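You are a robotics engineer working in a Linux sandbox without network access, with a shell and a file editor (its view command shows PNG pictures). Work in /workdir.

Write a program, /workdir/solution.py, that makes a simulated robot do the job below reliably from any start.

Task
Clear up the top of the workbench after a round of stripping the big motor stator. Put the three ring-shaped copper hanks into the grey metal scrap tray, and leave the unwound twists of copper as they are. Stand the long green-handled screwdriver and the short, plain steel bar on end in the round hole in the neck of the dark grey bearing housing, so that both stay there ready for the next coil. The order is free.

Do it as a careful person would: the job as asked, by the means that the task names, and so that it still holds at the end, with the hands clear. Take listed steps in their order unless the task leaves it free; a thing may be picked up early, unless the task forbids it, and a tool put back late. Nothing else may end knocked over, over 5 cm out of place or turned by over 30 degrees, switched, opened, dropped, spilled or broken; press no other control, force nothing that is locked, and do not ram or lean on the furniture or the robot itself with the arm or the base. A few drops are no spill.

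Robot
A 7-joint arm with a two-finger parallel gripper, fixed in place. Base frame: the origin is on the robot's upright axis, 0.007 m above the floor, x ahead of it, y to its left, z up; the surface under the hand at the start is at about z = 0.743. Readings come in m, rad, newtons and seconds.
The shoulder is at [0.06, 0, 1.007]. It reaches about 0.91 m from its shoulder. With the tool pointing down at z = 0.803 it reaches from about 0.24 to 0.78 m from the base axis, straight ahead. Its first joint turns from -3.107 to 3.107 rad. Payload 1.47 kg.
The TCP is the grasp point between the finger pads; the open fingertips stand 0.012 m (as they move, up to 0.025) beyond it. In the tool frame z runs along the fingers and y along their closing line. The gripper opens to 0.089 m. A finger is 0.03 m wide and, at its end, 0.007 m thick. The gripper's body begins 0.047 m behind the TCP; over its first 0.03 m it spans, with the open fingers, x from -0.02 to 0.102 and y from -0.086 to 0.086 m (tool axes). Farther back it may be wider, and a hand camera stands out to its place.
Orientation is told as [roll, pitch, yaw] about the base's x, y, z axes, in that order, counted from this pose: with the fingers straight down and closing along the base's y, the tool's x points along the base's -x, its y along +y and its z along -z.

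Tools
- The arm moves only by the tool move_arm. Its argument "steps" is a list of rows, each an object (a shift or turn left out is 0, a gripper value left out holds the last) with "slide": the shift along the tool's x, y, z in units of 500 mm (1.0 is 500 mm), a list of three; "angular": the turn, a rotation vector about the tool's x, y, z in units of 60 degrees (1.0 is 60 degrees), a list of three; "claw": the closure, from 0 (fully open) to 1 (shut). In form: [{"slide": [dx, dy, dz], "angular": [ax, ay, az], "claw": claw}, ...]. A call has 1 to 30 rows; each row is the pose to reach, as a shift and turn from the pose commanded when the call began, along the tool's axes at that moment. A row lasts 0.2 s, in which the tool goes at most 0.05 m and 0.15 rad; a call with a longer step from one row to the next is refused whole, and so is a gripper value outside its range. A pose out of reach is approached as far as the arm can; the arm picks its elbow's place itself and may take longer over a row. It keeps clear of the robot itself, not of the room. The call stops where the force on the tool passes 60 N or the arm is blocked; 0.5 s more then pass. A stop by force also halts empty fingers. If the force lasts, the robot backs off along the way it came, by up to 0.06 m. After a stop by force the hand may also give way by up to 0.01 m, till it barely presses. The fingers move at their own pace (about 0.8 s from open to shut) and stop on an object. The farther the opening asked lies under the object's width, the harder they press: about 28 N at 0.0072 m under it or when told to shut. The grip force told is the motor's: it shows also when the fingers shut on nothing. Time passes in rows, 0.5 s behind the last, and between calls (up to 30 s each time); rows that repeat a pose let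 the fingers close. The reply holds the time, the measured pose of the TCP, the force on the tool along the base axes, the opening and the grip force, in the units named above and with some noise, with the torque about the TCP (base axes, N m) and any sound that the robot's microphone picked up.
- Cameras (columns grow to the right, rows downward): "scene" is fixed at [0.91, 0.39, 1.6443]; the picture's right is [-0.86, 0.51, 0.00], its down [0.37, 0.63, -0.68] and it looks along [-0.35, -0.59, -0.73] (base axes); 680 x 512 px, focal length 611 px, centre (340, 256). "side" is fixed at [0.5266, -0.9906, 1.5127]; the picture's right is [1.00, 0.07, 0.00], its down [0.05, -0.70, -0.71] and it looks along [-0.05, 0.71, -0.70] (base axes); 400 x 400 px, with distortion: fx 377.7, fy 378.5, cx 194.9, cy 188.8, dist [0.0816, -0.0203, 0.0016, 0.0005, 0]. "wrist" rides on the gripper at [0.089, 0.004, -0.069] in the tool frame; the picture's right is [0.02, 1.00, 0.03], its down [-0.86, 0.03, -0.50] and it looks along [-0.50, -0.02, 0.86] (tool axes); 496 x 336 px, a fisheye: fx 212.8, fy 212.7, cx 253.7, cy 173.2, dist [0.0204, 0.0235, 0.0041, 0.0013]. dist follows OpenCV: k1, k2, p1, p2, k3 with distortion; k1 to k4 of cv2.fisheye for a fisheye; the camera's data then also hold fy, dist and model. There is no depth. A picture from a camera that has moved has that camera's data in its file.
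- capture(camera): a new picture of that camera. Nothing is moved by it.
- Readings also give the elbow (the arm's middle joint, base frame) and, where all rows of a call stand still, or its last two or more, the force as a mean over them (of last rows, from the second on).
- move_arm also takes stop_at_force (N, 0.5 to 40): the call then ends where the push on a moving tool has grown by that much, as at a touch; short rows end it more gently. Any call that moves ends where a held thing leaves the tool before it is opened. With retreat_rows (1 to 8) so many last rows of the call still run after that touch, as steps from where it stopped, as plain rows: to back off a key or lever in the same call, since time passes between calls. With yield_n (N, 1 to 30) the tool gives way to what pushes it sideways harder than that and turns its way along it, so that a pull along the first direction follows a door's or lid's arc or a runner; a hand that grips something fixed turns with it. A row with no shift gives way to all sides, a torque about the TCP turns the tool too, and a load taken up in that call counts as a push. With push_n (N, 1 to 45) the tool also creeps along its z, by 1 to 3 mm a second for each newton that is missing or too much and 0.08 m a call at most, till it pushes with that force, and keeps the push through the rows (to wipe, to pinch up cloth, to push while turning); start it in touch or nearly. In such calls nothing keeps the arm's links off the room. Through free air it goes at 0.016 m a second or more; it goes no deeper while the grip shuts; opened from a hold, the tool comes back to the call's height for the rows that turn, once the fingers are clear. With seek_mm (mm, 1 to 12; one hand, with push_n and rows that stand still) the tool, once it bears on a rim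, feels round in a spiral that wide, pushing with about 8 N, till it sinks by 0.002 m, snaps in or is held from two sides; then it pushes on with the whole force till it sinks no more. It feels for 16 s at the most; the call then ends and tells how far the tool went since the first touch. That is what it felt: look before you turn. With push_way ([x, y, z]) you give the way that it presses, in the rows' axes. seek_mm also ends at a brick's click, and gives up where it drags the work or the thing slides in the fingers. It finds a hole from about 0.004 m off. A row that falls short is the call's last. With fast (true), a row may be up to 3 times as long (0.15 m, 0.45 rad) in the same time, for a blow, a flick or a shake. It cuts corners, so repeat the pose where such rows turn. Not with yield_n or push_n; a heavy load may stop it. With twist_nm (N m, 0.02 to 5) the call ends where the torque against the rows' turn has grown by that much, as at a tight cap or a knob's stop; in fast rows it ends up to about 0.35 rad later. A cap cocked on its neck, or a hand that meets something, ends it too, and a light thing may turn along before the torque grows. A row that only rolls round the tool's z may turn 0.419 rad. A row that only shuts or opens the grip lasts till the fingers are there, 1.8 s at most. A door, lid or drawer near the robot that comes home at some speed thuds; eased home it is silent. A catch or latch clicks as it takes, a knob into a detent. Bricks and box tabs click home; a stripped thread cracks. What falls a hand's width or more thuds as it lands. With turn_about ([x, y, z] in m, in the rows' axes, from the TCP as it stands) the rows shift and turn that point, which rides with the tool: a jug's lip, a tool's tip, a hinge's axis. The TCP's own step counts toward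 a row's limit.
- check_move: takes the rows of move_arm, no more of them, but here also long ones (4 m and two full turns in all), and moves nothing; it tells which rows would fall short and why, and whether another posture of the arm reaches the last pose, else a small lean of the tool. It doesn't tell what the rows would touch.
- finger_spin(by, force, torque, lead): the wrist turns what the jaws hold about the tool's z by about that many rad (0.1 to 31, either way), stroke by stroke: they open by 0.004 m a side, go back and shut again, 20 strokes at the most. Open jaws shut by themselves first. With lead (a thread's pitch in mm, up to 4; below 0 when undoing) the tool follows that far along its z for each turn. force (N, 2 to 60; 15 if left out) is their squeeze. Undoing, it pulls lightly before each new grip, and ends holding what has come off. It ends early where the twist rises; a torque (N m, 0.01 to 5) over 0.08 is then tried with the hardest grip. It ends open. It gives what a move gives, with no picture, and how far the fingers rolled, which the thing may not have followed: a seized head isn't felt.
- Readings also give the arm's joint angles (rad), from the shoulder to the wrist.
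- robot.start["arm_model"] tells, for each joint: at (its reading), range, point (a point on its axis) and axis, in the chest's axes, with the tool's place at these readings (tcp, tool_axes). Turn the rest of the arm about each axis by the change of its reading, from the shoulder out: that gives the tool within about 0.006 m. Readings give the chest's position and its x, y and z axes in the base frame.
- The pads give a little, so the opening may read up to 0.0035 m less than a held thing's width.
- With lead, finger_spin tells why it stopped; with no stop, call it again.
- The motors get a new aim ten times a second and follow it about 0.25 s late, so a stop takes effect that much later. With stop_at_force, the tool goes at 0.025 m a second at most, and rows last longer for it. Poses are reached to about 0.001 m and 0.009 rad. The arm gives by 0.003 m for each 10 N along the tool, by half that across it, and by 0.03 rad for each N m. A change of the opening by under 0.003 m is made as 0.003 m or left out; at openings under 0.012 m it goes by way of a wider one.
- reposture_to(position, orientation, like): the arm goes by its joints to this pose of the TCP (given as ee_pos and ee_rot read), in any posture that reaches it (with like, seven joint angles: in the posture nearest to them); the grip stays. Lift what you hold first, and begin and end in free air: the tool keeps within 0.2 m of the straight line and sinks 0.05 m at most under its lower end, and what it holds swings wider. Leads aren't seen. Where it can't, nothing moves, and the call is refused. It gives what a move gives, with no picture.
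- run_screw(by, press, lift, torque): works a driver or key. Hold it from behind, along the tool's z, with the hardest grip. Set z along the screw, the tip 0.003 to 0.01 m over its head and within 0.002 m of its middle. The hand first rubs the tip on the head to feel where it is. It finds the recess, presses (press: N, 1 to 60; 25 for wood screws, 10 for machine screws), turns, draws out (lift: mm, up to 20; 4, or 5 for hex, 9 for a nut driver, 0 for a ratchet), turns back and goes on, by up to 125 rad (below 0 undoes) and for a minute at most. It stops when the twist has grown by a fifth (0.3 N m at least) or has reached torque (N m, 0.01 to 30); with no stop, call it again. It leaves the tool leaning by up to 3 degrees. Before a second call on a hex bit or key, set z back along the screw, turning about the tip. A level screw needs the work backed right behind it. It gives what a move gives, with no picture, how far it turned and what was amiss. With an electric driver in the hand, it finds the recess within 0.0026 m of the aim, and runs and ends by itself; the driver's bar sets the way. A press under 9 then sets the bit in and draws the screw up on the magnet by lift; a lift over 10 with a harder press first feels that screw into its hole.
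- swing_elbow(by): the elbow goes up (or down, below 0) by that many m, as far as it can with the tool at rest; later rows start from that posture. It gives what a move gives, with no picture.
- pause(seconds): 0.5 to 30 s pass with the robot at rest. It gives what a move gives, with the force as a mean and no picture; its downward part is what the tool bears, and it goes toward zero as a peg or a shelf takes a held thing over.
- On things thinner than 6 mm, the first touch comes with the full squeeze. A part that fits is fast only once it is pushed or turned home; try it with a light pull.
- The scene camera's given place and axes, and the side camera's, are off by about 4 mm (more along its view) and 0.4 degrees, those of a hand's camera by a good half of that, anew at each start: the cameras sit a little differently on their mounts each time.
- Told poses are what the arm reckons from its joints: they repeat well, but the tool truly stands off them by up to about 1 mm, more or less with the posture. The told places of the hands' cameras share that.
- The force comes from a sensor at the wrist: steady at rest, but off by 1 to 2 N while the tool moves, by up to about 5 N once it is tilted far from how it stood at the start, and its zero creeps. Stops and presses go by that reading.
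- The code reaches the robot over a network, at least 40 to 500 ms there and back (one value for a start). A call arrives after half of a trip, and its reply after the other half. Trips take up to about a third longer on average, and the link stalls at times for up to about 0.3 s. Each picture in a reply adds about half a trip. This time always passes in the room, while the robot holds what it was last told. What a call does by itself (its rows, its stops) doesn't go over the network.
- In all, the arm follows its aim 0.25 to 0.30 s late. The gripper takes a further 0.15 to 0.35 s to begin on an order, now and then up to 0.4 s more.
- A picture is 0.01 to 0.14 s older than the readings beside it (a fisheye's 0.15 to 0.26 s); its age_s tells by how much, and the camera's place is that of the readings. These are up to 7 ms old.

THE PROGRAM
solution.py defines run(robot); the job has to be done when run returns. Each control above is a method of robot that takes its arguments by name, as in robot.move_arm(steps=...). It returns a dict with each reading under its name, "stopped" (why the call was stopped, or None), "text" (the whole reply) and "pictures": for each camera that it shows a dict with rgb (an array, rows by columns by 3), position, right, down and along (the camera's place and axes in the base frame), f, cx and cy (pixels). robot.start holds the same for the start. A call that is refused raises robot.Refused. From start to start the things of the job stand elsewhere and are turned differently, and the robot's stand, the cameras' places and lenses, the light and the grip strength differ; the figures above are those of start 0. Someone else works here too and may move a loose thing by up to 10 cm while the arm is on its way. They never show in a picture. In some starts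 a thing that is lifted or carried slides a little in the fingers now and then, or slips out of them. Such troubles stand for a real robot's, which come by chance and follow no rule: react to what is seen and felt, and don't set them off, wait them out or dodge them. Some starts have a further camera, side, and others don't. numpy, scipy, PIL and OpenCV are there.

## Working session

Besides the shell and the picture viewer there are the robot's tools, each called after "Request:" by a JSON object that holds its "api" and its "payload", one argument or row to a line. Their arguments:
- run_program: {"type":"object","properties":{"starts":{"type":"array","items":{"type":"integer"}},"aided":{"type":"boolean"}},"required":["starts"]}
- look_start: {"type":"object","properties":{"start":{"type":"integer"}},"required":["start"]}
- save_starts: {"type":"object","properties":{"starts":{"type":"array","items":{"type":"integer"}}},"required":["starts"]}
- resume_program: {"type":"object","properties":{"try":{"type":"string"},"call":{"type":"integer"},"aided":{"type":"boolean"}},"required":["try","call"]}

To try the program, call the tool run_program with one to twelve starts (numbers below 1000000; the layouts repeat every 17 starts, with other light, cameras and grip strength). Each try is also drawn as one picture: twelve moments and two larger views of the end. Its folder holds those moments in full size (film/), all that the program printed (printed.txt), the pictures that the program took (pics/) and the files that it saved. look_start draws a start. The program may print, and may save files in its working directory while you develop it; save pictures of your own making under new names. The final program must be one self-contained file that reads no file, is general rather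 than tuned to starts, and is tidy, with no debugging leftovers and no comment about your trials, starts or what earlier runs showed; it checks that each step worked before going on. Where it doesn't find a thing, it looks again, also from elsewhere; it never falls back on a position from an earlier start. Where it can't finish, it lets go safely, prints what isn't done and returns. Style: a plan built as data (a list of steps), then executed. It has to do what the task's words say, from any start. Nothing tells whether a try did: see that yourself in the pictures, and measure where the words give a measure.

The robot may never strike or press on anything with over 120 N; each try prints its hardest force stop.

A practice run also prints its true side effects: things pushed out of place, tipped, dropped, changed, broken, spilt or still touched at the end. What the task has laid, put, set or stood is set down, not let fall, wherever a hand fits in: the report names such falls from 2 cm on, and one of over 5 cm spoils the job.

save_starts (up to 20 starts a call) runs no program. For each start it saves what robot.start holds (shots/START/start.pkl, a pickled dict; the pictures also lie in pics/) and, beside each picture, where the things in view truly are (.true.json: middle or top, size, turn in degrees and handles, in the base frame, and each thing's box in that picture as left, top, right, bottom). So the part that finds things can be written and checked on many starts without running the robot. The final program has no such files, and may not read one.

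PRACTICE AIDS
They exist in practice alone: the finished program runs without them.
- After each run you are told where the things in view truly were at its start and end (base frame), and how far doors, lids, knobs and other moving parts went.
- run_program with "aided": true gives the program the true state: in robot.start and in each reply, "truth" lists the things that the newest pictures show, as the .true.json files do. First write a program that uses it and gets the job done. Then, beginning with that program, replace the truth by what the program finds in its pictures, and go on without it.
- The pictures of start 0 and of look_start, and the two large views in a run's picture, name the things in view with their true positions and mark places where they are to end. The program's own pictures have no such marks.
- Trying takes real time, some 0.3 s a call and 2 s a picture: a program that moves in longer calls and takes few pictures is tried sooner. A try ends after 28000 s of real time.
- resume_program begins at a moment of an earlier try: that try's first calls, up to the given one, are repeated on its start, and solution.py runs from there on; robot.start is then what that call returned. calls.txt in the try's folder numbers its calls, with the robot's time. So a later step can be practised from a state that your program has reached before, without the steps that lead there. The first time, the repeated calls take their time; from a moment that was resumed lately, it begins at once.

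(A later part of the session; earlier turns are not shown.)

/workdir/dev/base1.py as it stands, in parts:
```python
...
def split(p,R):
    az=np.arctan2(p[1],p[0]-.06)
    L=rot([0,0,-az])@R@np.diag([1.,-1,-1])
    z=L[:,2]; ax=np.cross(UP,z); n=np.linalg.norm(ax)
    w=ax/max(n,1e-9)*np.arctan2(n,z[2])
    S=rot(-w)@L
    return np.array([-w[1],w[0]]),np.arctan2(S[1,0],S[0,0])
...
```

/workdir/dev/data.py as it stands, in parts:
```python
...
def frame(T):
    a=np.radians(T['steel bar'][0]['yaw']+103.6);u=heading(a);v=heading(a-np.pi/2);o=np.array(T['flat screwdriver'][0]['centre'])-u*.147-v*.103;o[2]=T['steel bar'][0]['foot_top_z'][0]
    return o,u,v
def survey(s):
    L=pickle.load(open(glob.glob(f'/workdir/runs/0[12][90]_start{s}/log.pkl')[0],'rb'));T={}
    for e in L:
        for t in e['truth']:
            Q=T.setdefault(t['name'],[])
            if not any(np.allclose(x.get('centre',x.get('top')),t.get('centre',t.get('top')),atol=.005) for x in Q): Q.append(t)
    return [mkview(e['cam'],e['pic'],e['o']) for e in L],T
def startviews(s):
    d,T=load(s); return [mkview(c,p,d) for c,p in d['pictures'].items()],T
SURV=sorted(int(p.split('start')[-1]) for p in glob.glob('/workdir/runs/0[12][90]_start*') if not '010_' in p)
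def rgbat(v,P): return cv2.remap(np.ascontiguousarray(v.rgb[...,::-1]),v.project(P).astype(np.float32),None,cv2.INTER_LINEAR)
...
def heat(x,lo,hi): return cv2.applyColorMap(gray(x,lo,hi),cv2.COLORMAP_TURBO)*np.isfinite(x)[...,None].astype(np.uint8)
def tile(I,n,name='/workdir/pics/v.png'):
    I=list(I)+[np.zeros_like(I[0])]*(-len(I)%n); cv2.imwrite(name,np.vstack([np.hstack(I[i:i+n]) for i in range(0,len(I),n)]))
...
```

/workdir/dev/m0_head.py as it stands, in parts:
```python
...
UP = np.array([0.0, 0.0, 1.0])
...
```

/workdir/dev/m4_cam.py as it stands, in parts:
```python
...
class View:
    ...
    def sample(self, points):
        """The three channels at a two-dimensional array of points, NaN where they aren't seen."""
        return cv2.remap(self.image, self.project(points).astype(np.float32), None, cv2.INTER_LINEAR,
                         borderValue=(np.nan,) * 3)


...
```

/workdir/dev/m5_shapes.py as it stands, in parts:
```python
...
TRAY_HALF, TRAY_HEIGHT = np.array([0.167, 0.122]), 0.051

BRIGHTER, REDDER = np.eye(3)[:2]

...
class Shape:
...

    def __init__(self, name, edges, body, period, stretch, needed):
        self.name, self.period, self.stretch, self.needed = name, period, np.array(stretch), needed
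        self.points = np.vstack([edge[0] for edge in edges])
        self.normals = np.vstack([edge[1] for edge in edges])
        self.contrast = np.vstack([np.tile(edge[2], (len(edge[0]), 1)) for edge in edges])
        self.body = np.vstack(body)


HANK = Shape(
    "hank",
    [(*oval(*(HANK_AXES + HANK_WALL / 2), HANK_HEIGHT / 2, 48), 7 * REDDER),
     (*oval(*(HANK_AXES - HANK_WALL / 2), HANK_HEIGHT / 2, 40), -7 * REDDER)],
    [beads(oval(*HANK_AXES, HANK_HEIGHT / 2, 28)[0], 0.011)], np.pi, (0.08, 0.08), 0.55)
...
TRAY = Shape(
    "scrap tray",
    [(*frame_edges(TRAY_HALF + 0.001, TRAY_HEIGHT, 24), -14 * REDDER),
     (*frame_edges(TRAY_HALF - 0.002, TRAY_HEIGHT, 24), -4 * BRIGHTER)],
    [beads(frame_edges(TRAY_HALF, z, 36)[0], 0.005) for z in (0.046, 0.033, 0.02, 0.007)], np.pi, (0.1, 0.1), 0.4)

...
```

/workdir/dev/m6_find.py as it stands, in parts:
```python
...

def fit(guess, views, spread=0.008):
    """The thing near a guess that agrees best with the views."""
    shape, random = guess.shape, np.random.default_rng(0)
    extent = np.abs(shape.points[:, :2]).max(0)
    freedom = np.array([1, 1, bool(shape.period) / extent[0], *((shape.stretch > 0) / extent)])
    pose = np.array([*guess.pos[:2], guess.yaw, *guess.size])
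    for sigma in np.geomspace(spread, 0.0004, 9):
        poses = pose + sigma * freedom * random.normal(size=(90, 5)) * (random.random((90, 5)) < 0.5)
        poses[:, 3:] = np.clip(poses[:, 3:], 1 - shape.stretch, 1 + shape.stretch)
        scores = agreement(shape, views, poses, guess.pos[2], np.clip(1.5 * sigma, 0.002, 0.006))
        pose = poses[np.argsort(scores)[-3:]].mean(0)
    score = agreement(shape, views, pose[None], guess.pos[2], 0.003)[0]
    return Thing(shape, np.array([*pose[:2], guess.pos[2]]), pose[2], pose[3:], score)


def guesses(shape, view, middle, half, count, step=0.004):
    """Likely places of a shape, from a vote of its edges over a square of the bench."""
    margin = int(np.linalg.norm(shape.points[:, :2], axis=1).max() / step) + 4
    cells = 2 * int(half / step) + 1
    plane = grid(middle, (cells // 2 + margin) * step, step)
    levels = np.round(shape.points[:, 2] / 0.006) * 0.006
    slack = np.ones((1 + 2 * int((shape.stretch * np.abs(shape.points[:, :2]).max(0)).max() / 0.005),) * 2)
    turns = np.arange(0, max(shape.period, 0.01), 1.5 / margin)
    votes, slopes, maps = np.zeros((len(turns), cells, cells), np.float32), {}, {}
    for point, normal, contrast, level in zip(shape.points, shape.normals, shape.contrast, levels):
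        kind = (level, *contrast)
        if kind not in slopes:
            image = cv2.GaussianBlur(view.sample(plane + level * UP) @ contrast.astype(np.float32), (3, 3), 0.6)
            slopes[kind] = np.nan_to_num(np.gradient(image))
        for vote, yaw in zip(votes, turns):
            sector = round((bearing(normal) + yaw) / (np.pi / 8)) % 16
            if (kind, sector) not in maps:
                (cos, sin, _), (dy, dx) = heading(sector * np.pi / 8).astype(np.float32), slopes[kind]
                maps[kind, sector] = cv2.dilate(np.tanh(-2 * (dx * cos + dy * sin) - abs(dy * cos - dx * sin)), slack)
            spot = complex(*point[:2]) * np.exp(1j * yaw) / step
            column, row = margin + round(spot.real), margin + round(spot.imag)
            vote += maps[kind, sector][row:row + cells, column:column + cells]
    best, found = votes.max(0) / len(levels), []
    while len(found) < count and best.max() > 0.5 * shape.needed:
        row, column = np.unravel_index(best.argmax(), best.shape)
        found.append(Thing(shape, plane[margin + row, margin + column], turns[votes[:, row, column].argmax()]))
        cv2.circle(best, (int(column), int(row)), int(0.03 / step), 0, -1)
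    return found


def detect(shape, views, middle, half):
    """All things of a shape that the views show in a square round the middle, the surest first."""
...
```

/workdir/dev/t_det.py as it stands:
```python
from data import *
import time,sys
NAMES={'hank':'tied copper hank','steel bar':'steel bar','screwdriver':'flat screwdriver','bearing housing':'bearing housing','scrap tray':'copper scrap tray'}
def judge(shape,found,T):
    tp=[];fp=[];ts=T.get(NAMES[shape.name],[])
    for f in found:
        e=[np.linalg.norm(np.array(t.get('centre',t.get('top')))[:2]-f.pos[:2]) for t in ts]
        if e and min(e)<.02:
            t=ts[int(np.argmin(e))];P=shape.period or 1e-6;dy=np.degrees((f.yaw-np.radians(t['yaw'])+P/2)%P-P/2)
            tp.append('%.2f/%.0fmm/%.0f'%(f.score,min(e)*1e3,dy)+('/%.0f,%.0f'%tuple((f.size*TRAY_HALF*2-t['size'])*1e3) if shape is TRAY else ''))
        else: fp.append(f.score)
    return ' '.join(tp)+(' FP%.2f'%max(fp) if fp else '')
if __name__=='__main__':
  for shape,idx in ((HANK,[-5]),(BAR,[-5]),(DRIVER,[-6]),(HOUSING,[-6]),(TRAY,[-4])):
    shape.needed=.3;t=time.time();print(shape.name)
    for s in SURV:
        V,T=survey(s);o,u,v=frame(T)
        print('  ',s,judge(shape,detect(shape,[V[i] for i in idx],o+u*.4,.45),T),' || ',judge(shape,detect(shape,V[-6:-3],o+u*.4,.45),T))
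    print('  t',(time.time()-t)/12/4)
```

View /workdir/pics/v.png

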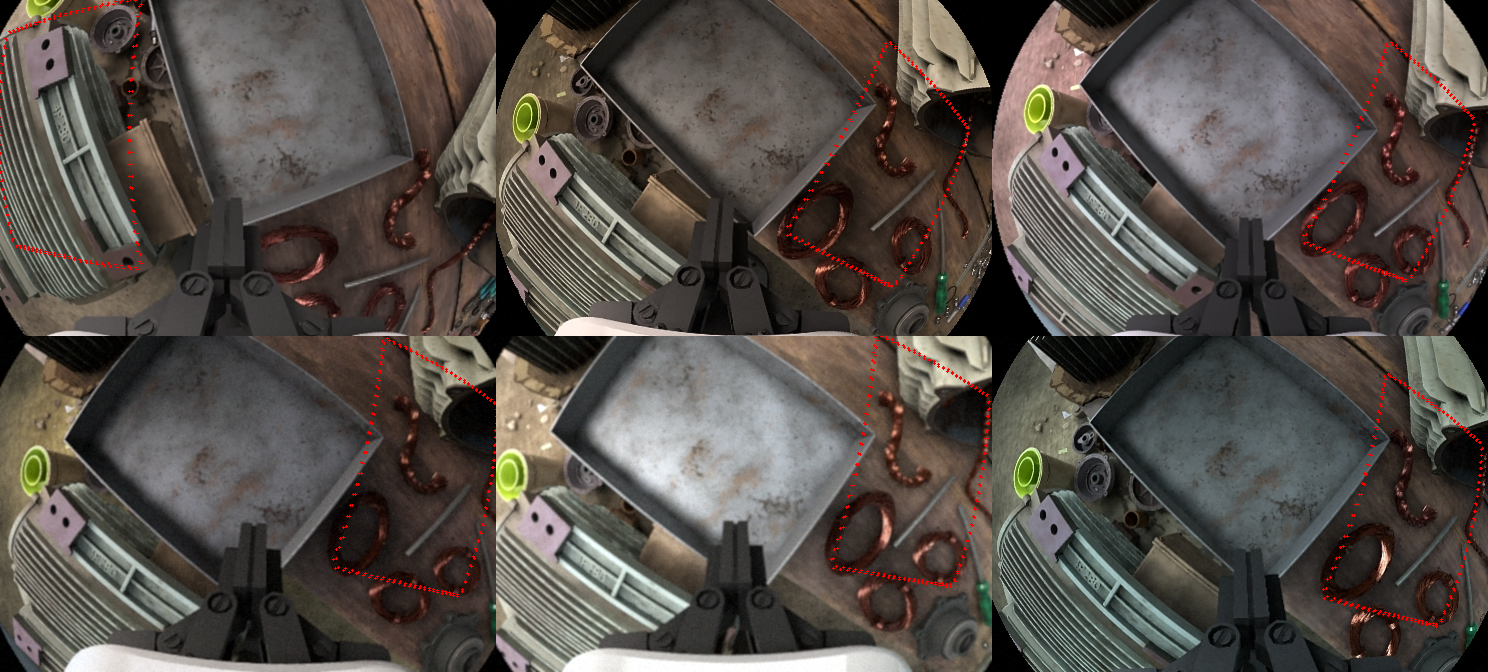

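```bash
cd /workdir/dev && python3 - <<'E'
s=open('m6_find.py').read()
s=s.replace('''    slack = np.ones((1 + 2 * int((shape.stretch * np.abs(shape.points[:, :2]).max(0)).max() / 0.005),) * 2)
    turns = np.arange(0, max(shape.period, 0.01), 1.5 / margin)
''','''    blur = shape.grain / step
    turns = np.arange(0, max(shape.period, 0.01), 1.3 * blur / margin)
''')
s=s.replace('''            image = cv2.GaussianBlur(view.sample(plane + level * UP) @ contrast.astype(np.float32), (3, 3), 0.6)
            slopes[kind] = np.nan_to_num(np.gradient(image))
''','''            image = view.sample(plane + level * UP) @ contrast.astype(np.float32)
            slopes[kind] = [cv2.GaussianBlur(np.nan_to_num(d) * blur, (0, 0), 0.6 * blur) for d in np.gradient(image)]
''')
s=s.replace("cv2.dilate(np.tanh(-2 * (dx * cos + dy * sin) - abs(dy * cos - dx * sin)), slack)","np.tanh(-2 * (dx * cos + dy * sin) - 0.5 * abs(dy * cos - dx * sin))")
s=s.replace("def fit(guess, views, spread=0.008):","def fit(guess, views):").replace("np.geomspace(spread, 0.0004, 9)","np.geomspace(2 * shape.grain, 0.0004, 12)").replace("np.clip(1.5 * sigma, 0.002, 0.006)","np.clip(1.5 * sigma, 0.002, 1.5 * shape.grain)").replace("0.5 * shape.needed","0.4 * shape.needed")
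open('m6_find.py','w').write(s)
s=open('m5_shapes.py').read()
s=s.replace('''period, stretch, needed):
        self.name, self.period, self.stretch, self.needed = name, period, np.array(stretch), needed
''','''period, stretch, needed, grain=0.004):
        self.name, self.period, self.stretch = name, period, np.array(stretch)
        self.needed, self.grain = needed, grain
''')
s=s.replace("BRIGHTER, REDDER = np.eye(3)[:2]","BRIGHTER, REDDER, YELLOWER = np.eye(3)")
s=s.replace("TRAY_HEIGHT, 24), -14 * REDDER)","TRAY_HEIGHT, 30), -9 * (REDDER + YELLOWER))").replace("TRAY_HALF - 0.002, TRAY_HEIGHT, 24)","TRAY_HALF - 0.002, TRAY_HEIGHT, 15)").replace("(0.1, 0.1), 0.4)","(0.1, 0.1), 0.4, 0.01)")
open('m5_shapes.py','w').write(s)
E
python3 - <<'E'
from t_det import *
TRAY.needed=.2
for s in SURV:
    V,T=survey(s);o,u,v=frame(T)
    print(s,*[judge(TRAY,detect(TRAY,W,o+u*.4,.5),T)+' | ' for W in (V[-4:-3],V[-5:-4],V[-6:-3],V[:1])])
HANK.needed=.4
for s in STARTS:
    V,T=startviews(s);t=time.time();out=[]
    for v in V:
        F=detect(HANK,[v],np.array([.45,0,.75]),.75)
        out.append(v.cam[:2]+' '+' '.join(x.split('/')[0]+('/'+x.split('/')[1] if '/' in x else '') for x in judge(HANK,F,T).split()))
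    print(s,' | '.join(out),'%.1f'%(time.time()-t))
E
```

```text
0 0.68/3mm/0/15,14 FP0.39 |  0.57/20mm/0/39,13 FP0.38 |  0.59/2mm/-0/13,12 FP0.36 |  0.53/19mm/0/-17,15 FP0.37 | 
1 0.55/11mm/-1/3,13 FP0.35 |  0.38/11mm/-0/35,10 FP0.28 |  0.49/7mm/-1/38,15 FP0.32 |   FP0.40 | 
2 0.56/2mm/0/8,11 FP0.33 |   FP0.47 |  0.55/12mm/-0/34,9 FP0.33 |  0.51/15mm/-0/11,-13 FP0.56 | 
4 0.61/6mm/-0/24,22 FP0.39 |  0.47/2mm/-0/48,13 FP0.35 |  0.56/4mm/-0/43,21 FP0.37 |   FP0.68 | 
6 0.59/1mm/-0/11,13 FP0.37 |   FP0.31 |  0.59/1mm/-0/11,13 FP0.35 |   FP0.47 | 
7 0.47/7mm/0/-8,15 FP0.38 |   FP0.23 |  0.51/5mm/0/-5,15 FP0.45 |  0.59/16mm/1/11,27 FP0.56 | 
8 0.59/10mm/1/27,22 FP0.34 |   FP0.33 |  0.50/5mm/1/35,23 FP0.41 |  0.54/11mm/0/14,26 FP0.40 | 
9 0.62/1mm/0/19,18 FP0.36 |   FP0.39 |   FP0.50 |   FP0.56 | 
10 0.43/15mm/2/14,14 FP0.41 |   FP0.40 |  0.47/15mm/-0/9,14 FP0.38 |  0.56/3mm/-0/30,14 FP0.46 | 
11 0.58/3mm/1/8,11 FP0.37 |   FP0.41 |  0.59/11mm/1/32,11 FP0.36 |  0.71/5mm/0/14,12 FP0.61 | 
12 0.53/4mm/-0/20,16 FP0.33 |   FP0.42 |   FP0.49 |  0.60/4mm/-1/17,30 FP0.45 | 
13 0.58/7mm/0/0,14 FP0.38 |   FP0.48 |  0.60/7mm/-0/0,16 FP0.38 |   FP0.37 | 
0 sc 0.77/5mm 0.74/7mm 0.66/8mm FP0.43 | wr 0.74/9mm 0.63/8mm 0.59/10mm | si 0.92/13mm 0.89/14mm 0.84/16mm FP0.41 0.9
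1 sc 0.87/18mm 0.84/19mm FP0.74 | wr 0.77/8mm 0.73/8mm 0.68/7mm | si 0.82/11mm 0.81/11mm 0.77/6mm FP0.49 0.9
2 sc 0.69/4mm 0.60/10mm 0.55/7mm FP0.45 | wr 0.65/11mm 0.64/15mm 0.63/10mm | si 0.82/14mm 0.81/12mm 0.64/15mm 0.9
3 sc 0.95/6mm 0.93/6mm 0.91/5mm FP0.42 | wr 0.71/5mm 0.61/7mm 0.53/14mm | si 0.82/9mm 0.71/13mm 0.61/13mm FP0.43 0.9
4 sc 0.92/14mm 0.89/13mm 0.89/13mm FP0.42 | wr 0.74/9mm 0.72/14mm 0.69/9mm | si 0.83/2mm 0.81/6mm 0.77/3mm 0.9
5 sc 0.90/3mm 0.85/3mm 0.82/3mm FP0.45 | wr 0.70/7mm 0.60/8mm 0.56/2mm | si 0.72/12mm 0.63/11mm 0.61/11mm FP0.42 0.9
6 sc 0.96/7mm 0.94/9mm 0.80/7mm FP0.41 | wr 0.63/5mm 0.62/3mm FP0.40 | si 0.73/17mm FP0.63 0.9
7 sc 0.89/7mm 0.82/9mm 0.76/11mm FP0.47 | wr 0.85/4mm 0.84/2mm 0.78/4mm FP0.42 | si 0.82/7mm 0.81/8mm 0.67/9mm 0.9
8 sc 0.87/6mm 0.78/9mm 0.76/8mm FP0.44 | wr 0.65/5mm 0.62/2mm 0.55/4mm FP0.40 | si 0.95/4mm 0.91/3mm 0.88/5mm 0.9
9 sc 0.85/11mm 0.82/11mm 0.69/12mm | wr 0.89/8mm 0.78/7mm 0.73/6mm FP0.48 | si 0.77/1mm 0.73/1mm 0.68/2mm 0.9
10 sc 0.96/4mm 0.95/2mm 0.89/3mm | wr 0.65/16mm 0.59/16mm | si 0.89/4mm 0.88/2mm 0.82/2mm 0.9
11 sc 0.75/10mm 0.71/11mm 0.69/11mm FP0.49 | wr 0.42/15mm | si 0.65/5mm 0.63/4mm 0.48/8mm FP0.40 1.0
12 sc 0.74/3mm 0.73/3mm 0.72/9mm FP0.47 | wr 0.43/5mm 0.42/20mm | si 0.85/8mm 0.82/9mm 0.79/9mm 0.9
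13 sc 0.87/8mm 0.85/6mm 0.83/10mm | wr 0.87/3mm 0.76/2mm 0.72/1mm FP0.45 | si 0.74/10mm 0.67/12mm 0.65/4mm FP0.44 0.9
14 sc 0.77/17mm 0.76/18mm 0.70/16mm FP0.48 | wr 0.74/5mm FP0.42 | si 0.93/3mm 0.92/4mm 0.86/5mm FP0.42 1.0
15 sc 0.89/11mm 0.75/16mm 0.73/16mm FP0.45 | wr 0.53/10mm 0.53/15mm 0.52/18mm FP0.45 | si 0.82/10mm 0.80/10mm 0.76/13mm 1.0
16 sc 0.97/2mm 0.95/2mm 0.94/3mm FP0.47 | wr 0.85/2mm 0.79/3mm 0.73/3mm FP0.46 | si 0.87/2mm 0.76/4mm 0.71/2mm FP0.46 1.0
17 sc 0.99/9mm 0.98/9mm 0.93/11mm FP0.42 | wr 0.50/4mm | si 0.76/13mm 0.71/17mm 0.61/15mm FP0.41 1.0
18 sc 0.88/16mm 0.86/11mm 0.73/13mm FP0.46 | wr 0.69/14mm 0.59/16mm 0.58/17mm | si 0.85/5mm 0.81/8mm 0.75/10mm FP0.45 0.9
19 sc 0.93/11mm 0.86/12mm 0.84/12mm FP0.41 | wr 0.70/16mm 0.65/12mm 0.63/11mm FP0.43 | si 0.75/4mm 0.72/6mm 0.68/9mm FP0.45 1.0
20 sc 0.90/9mm 0.89/12mm 0.83/7mm FP0.44 | wr 0.55/6mm 0.49/10mm 0.47/10mm | si 0.77/10mm 0.74/11mm 0.71/12mm FP0.44 1.0
21 sc 0.88/17mm 0.88/19mm FP0.81 | wr 0.88/14mm 0.77/14mm FP0.77 | si 0.66/13mm 0.62/17mm 0.61/17mm 1.0
22 sc 0.75/14mm 0.71/12mm 0.67/9mm FP0.52 | wr 0.84/6mm 0.78/3mm 0.70/3mm FP0.41 | si 0.93/9mm 0.92/10mm 0.84/12mm 1.0
23 sc 0.86/3mm 0.65/1mm 0.60/4mm | wr 0.61/4mm 0.60/6mm 0.56/11mm | si 0.78/12mm 0.78/15mm 0.58/11mm 1.0
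24 sc 0.79/19mm 0.75/16mm 0.62/19mm FP0.43 | wr 0.95/4mm 0.85/4mm 0.83/4mm FP0.45 | si 0.80/7mm 0.71/6mm 0.58/9mm FP0.43 1.0
25 sc 0.88/13mm 0.86/11mm 0.67/17mm FP0.46 | wr 0.60/13mm 0.56/16mm 0.54/8mm | si 0.81/9mm 0.70/13mm 0.67/15mm FP0.46 0.9
26 sc 0.66/9mm 0.48/14mm 0.45/8mm FP0.54 | wr 0.78/4mm 0.47/2mm FP0.41 | si 0.60/10mm 0.52/10mm FP0.61 0.9
27 sc 0.98/9mm 0.98/8mm 0.90/12mm FP0.41 | wr 0.82/11mm 0.73/13mm 0.69/8mm | si 0.91/3mm 0.90/4mm 0.85/4mm FP0.43 1.0
28 sc 0.92/5mm 0.86/7mm 0.76/5mm | wr 0.44/16mm FP0.49 | si 0.67/10mm 0.66/14mm 0.63/5mm FP0.47 1.0
29 sc 0.68/11mm 0.66/9mm 0.66/12mm FP0.44 | wr 0.64/8mm 0.62/5mm 0.56/7mm FP0.41 | si 0.78/7mm 0.69/7mm 0.63/8mm 1.0
30 sc 0.77/18mm 0.73/17mm 0.72/18mm FP0.45 | wr 0.68/9mm 0.60/10mm 0.59/9mm | si 0.84/6mm 0.82/6mm 0.77/8mm 1.0
31 sc 0.81/12mm 0.79/11mm 0.79/11mm FP0.41 | wr 0.88/6mm 0.68/5mm FP0.42 | si 0.66/10mm 0.63/6mm 0.57/10mm 1.0
32 sc 0.92/12mm 0.89/13mm 0.87/14mm FP0.44 | wr 0.68/3mm 0.67/7mm 0.57/8mm | si 0.77/2mm 0.73/4mm 0.72/4mm FP0.45 1.0
33 sc 0.80/6mm 0.80/3mm 0.70/10mm FP0.46 | wr 0.75/5mm 0.73/2mm 0.71/6mm | si 0.72/11mm 0.69/7mm 0.53/2mm 1.0
34 sc 0.70/9mm 0.67/14mm 0.65/17mm FP0.46 | wr 0.66/6mm 0.64/9mm 0.61/3mm | si 0.91/5mm 0.85/7mm 0.80/8mm 1.0
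41 sc 0.66/18mm 0.51/7mm FP0.66 | wr 0.89/6mm 0.74/7mm 0.61/11mm FP0.45 | si 0.69/6mm 0.58/8mm 0.46/12mm 1.0
58 sc 0.81/9mm 0.80/4mm 0.66/8mm FP0.55 | wr 0.98/2mm 0.88/1mm 0.79/2mm FP0.48 | si 0.84/2mm 0.77/2mm 0.69/4mm FP0.43 1.0
```

```bash
cd /workdir/dev && rm -f ../pics/v.png; python3 - <<'E'
from t_det import *
I=[];TRAY.needed=.2
for s in (1,7,8,10,13,4):
    V,T=survey(s);o,u,v=frame(T);w=V[-4]
    f=detect(TRAY,[w],o+u*.4,.5)[0]
    x,y=np.meshgrid(np.arange(-.22,.22,.001),np.arange(-.17,.17,.001));P=f.pos+np.dstack([x,y,x*0+.051])@f.rot.T
    im=rgbat(w,P);a,b=(f.size*TRAY_HALF*1000).round().astype(int)
    im[170-b:170+b:8,[220-a,220+a]]=(0,0,255);im[[170-b,170+b],220-a:220+a:8]=(0,0,255);I.append(im)
tile(I,3)
E
```

```text
(no output)
```

View /workdir/pics/v.png

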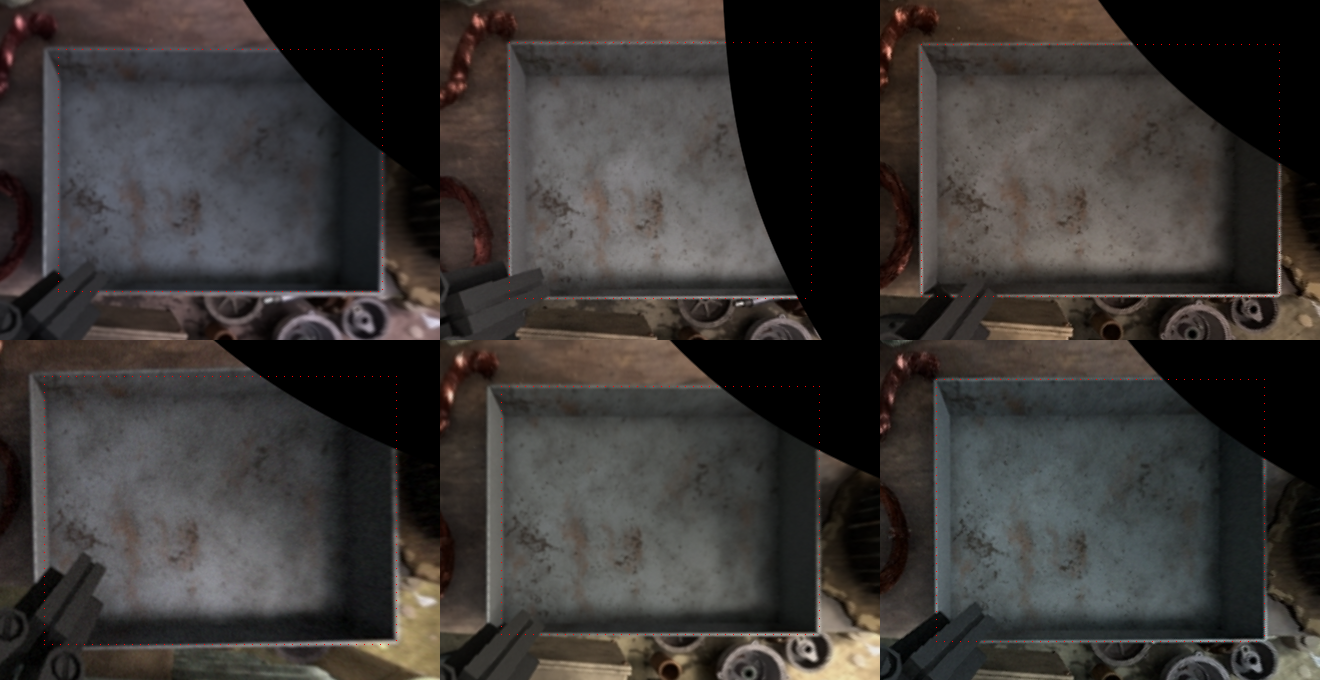

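```bash
cd /workdir/dev && rm -f ../pics/v.png; python3 - <<'E'
from t_det import *
I=[]
def ticks(im,n=20):
    im=im.copy();im[0::n,0::n]=(0,255,255);im[:,300]//=2;return im
for s,i in ((10,-6),(2,-6),(12,-6),(10,0),(6,0),(11,2)):
    V,T=survey(s);t=T['press lever'][0];h=np.array(t['handles'][0]);p=np.array(t['pivot']);d=(h-p)/np.linalg.norm((h-p)[:2]);print(d[2],np.linalg.norm((h-p)[:2]),h[2]-frame(T)[0][2])
    x,y=np.meshgrid(np.arange(-.3,.12,.001),np.arange(-.06,.06,.001));P=h+x[...,None]*d+y[...,None]*np.cross(UP,d)
    I.append(np.vstack([ticks(rgbat(V[i],P)),ticks(heat(V[i].sample(P)[...,1],-.3,.7))]))
tile(I,3)
E
```

```text
-0.22693314814425422 0.2599884612824192 0.15600000000000003
-0.22653301192089678 0.26044769148525776 0.15600000000000003
-0.22686267774143376 0.26006922155456996 0.15600000000000003
-0.22693314814425422 0.2599884612824192 0.15600000000000003
-0.22639954718574898 0.2606012279326404 0.15600000000000003
-0.2267587698866869 0.2601883932845583 0.15600000000000003
```

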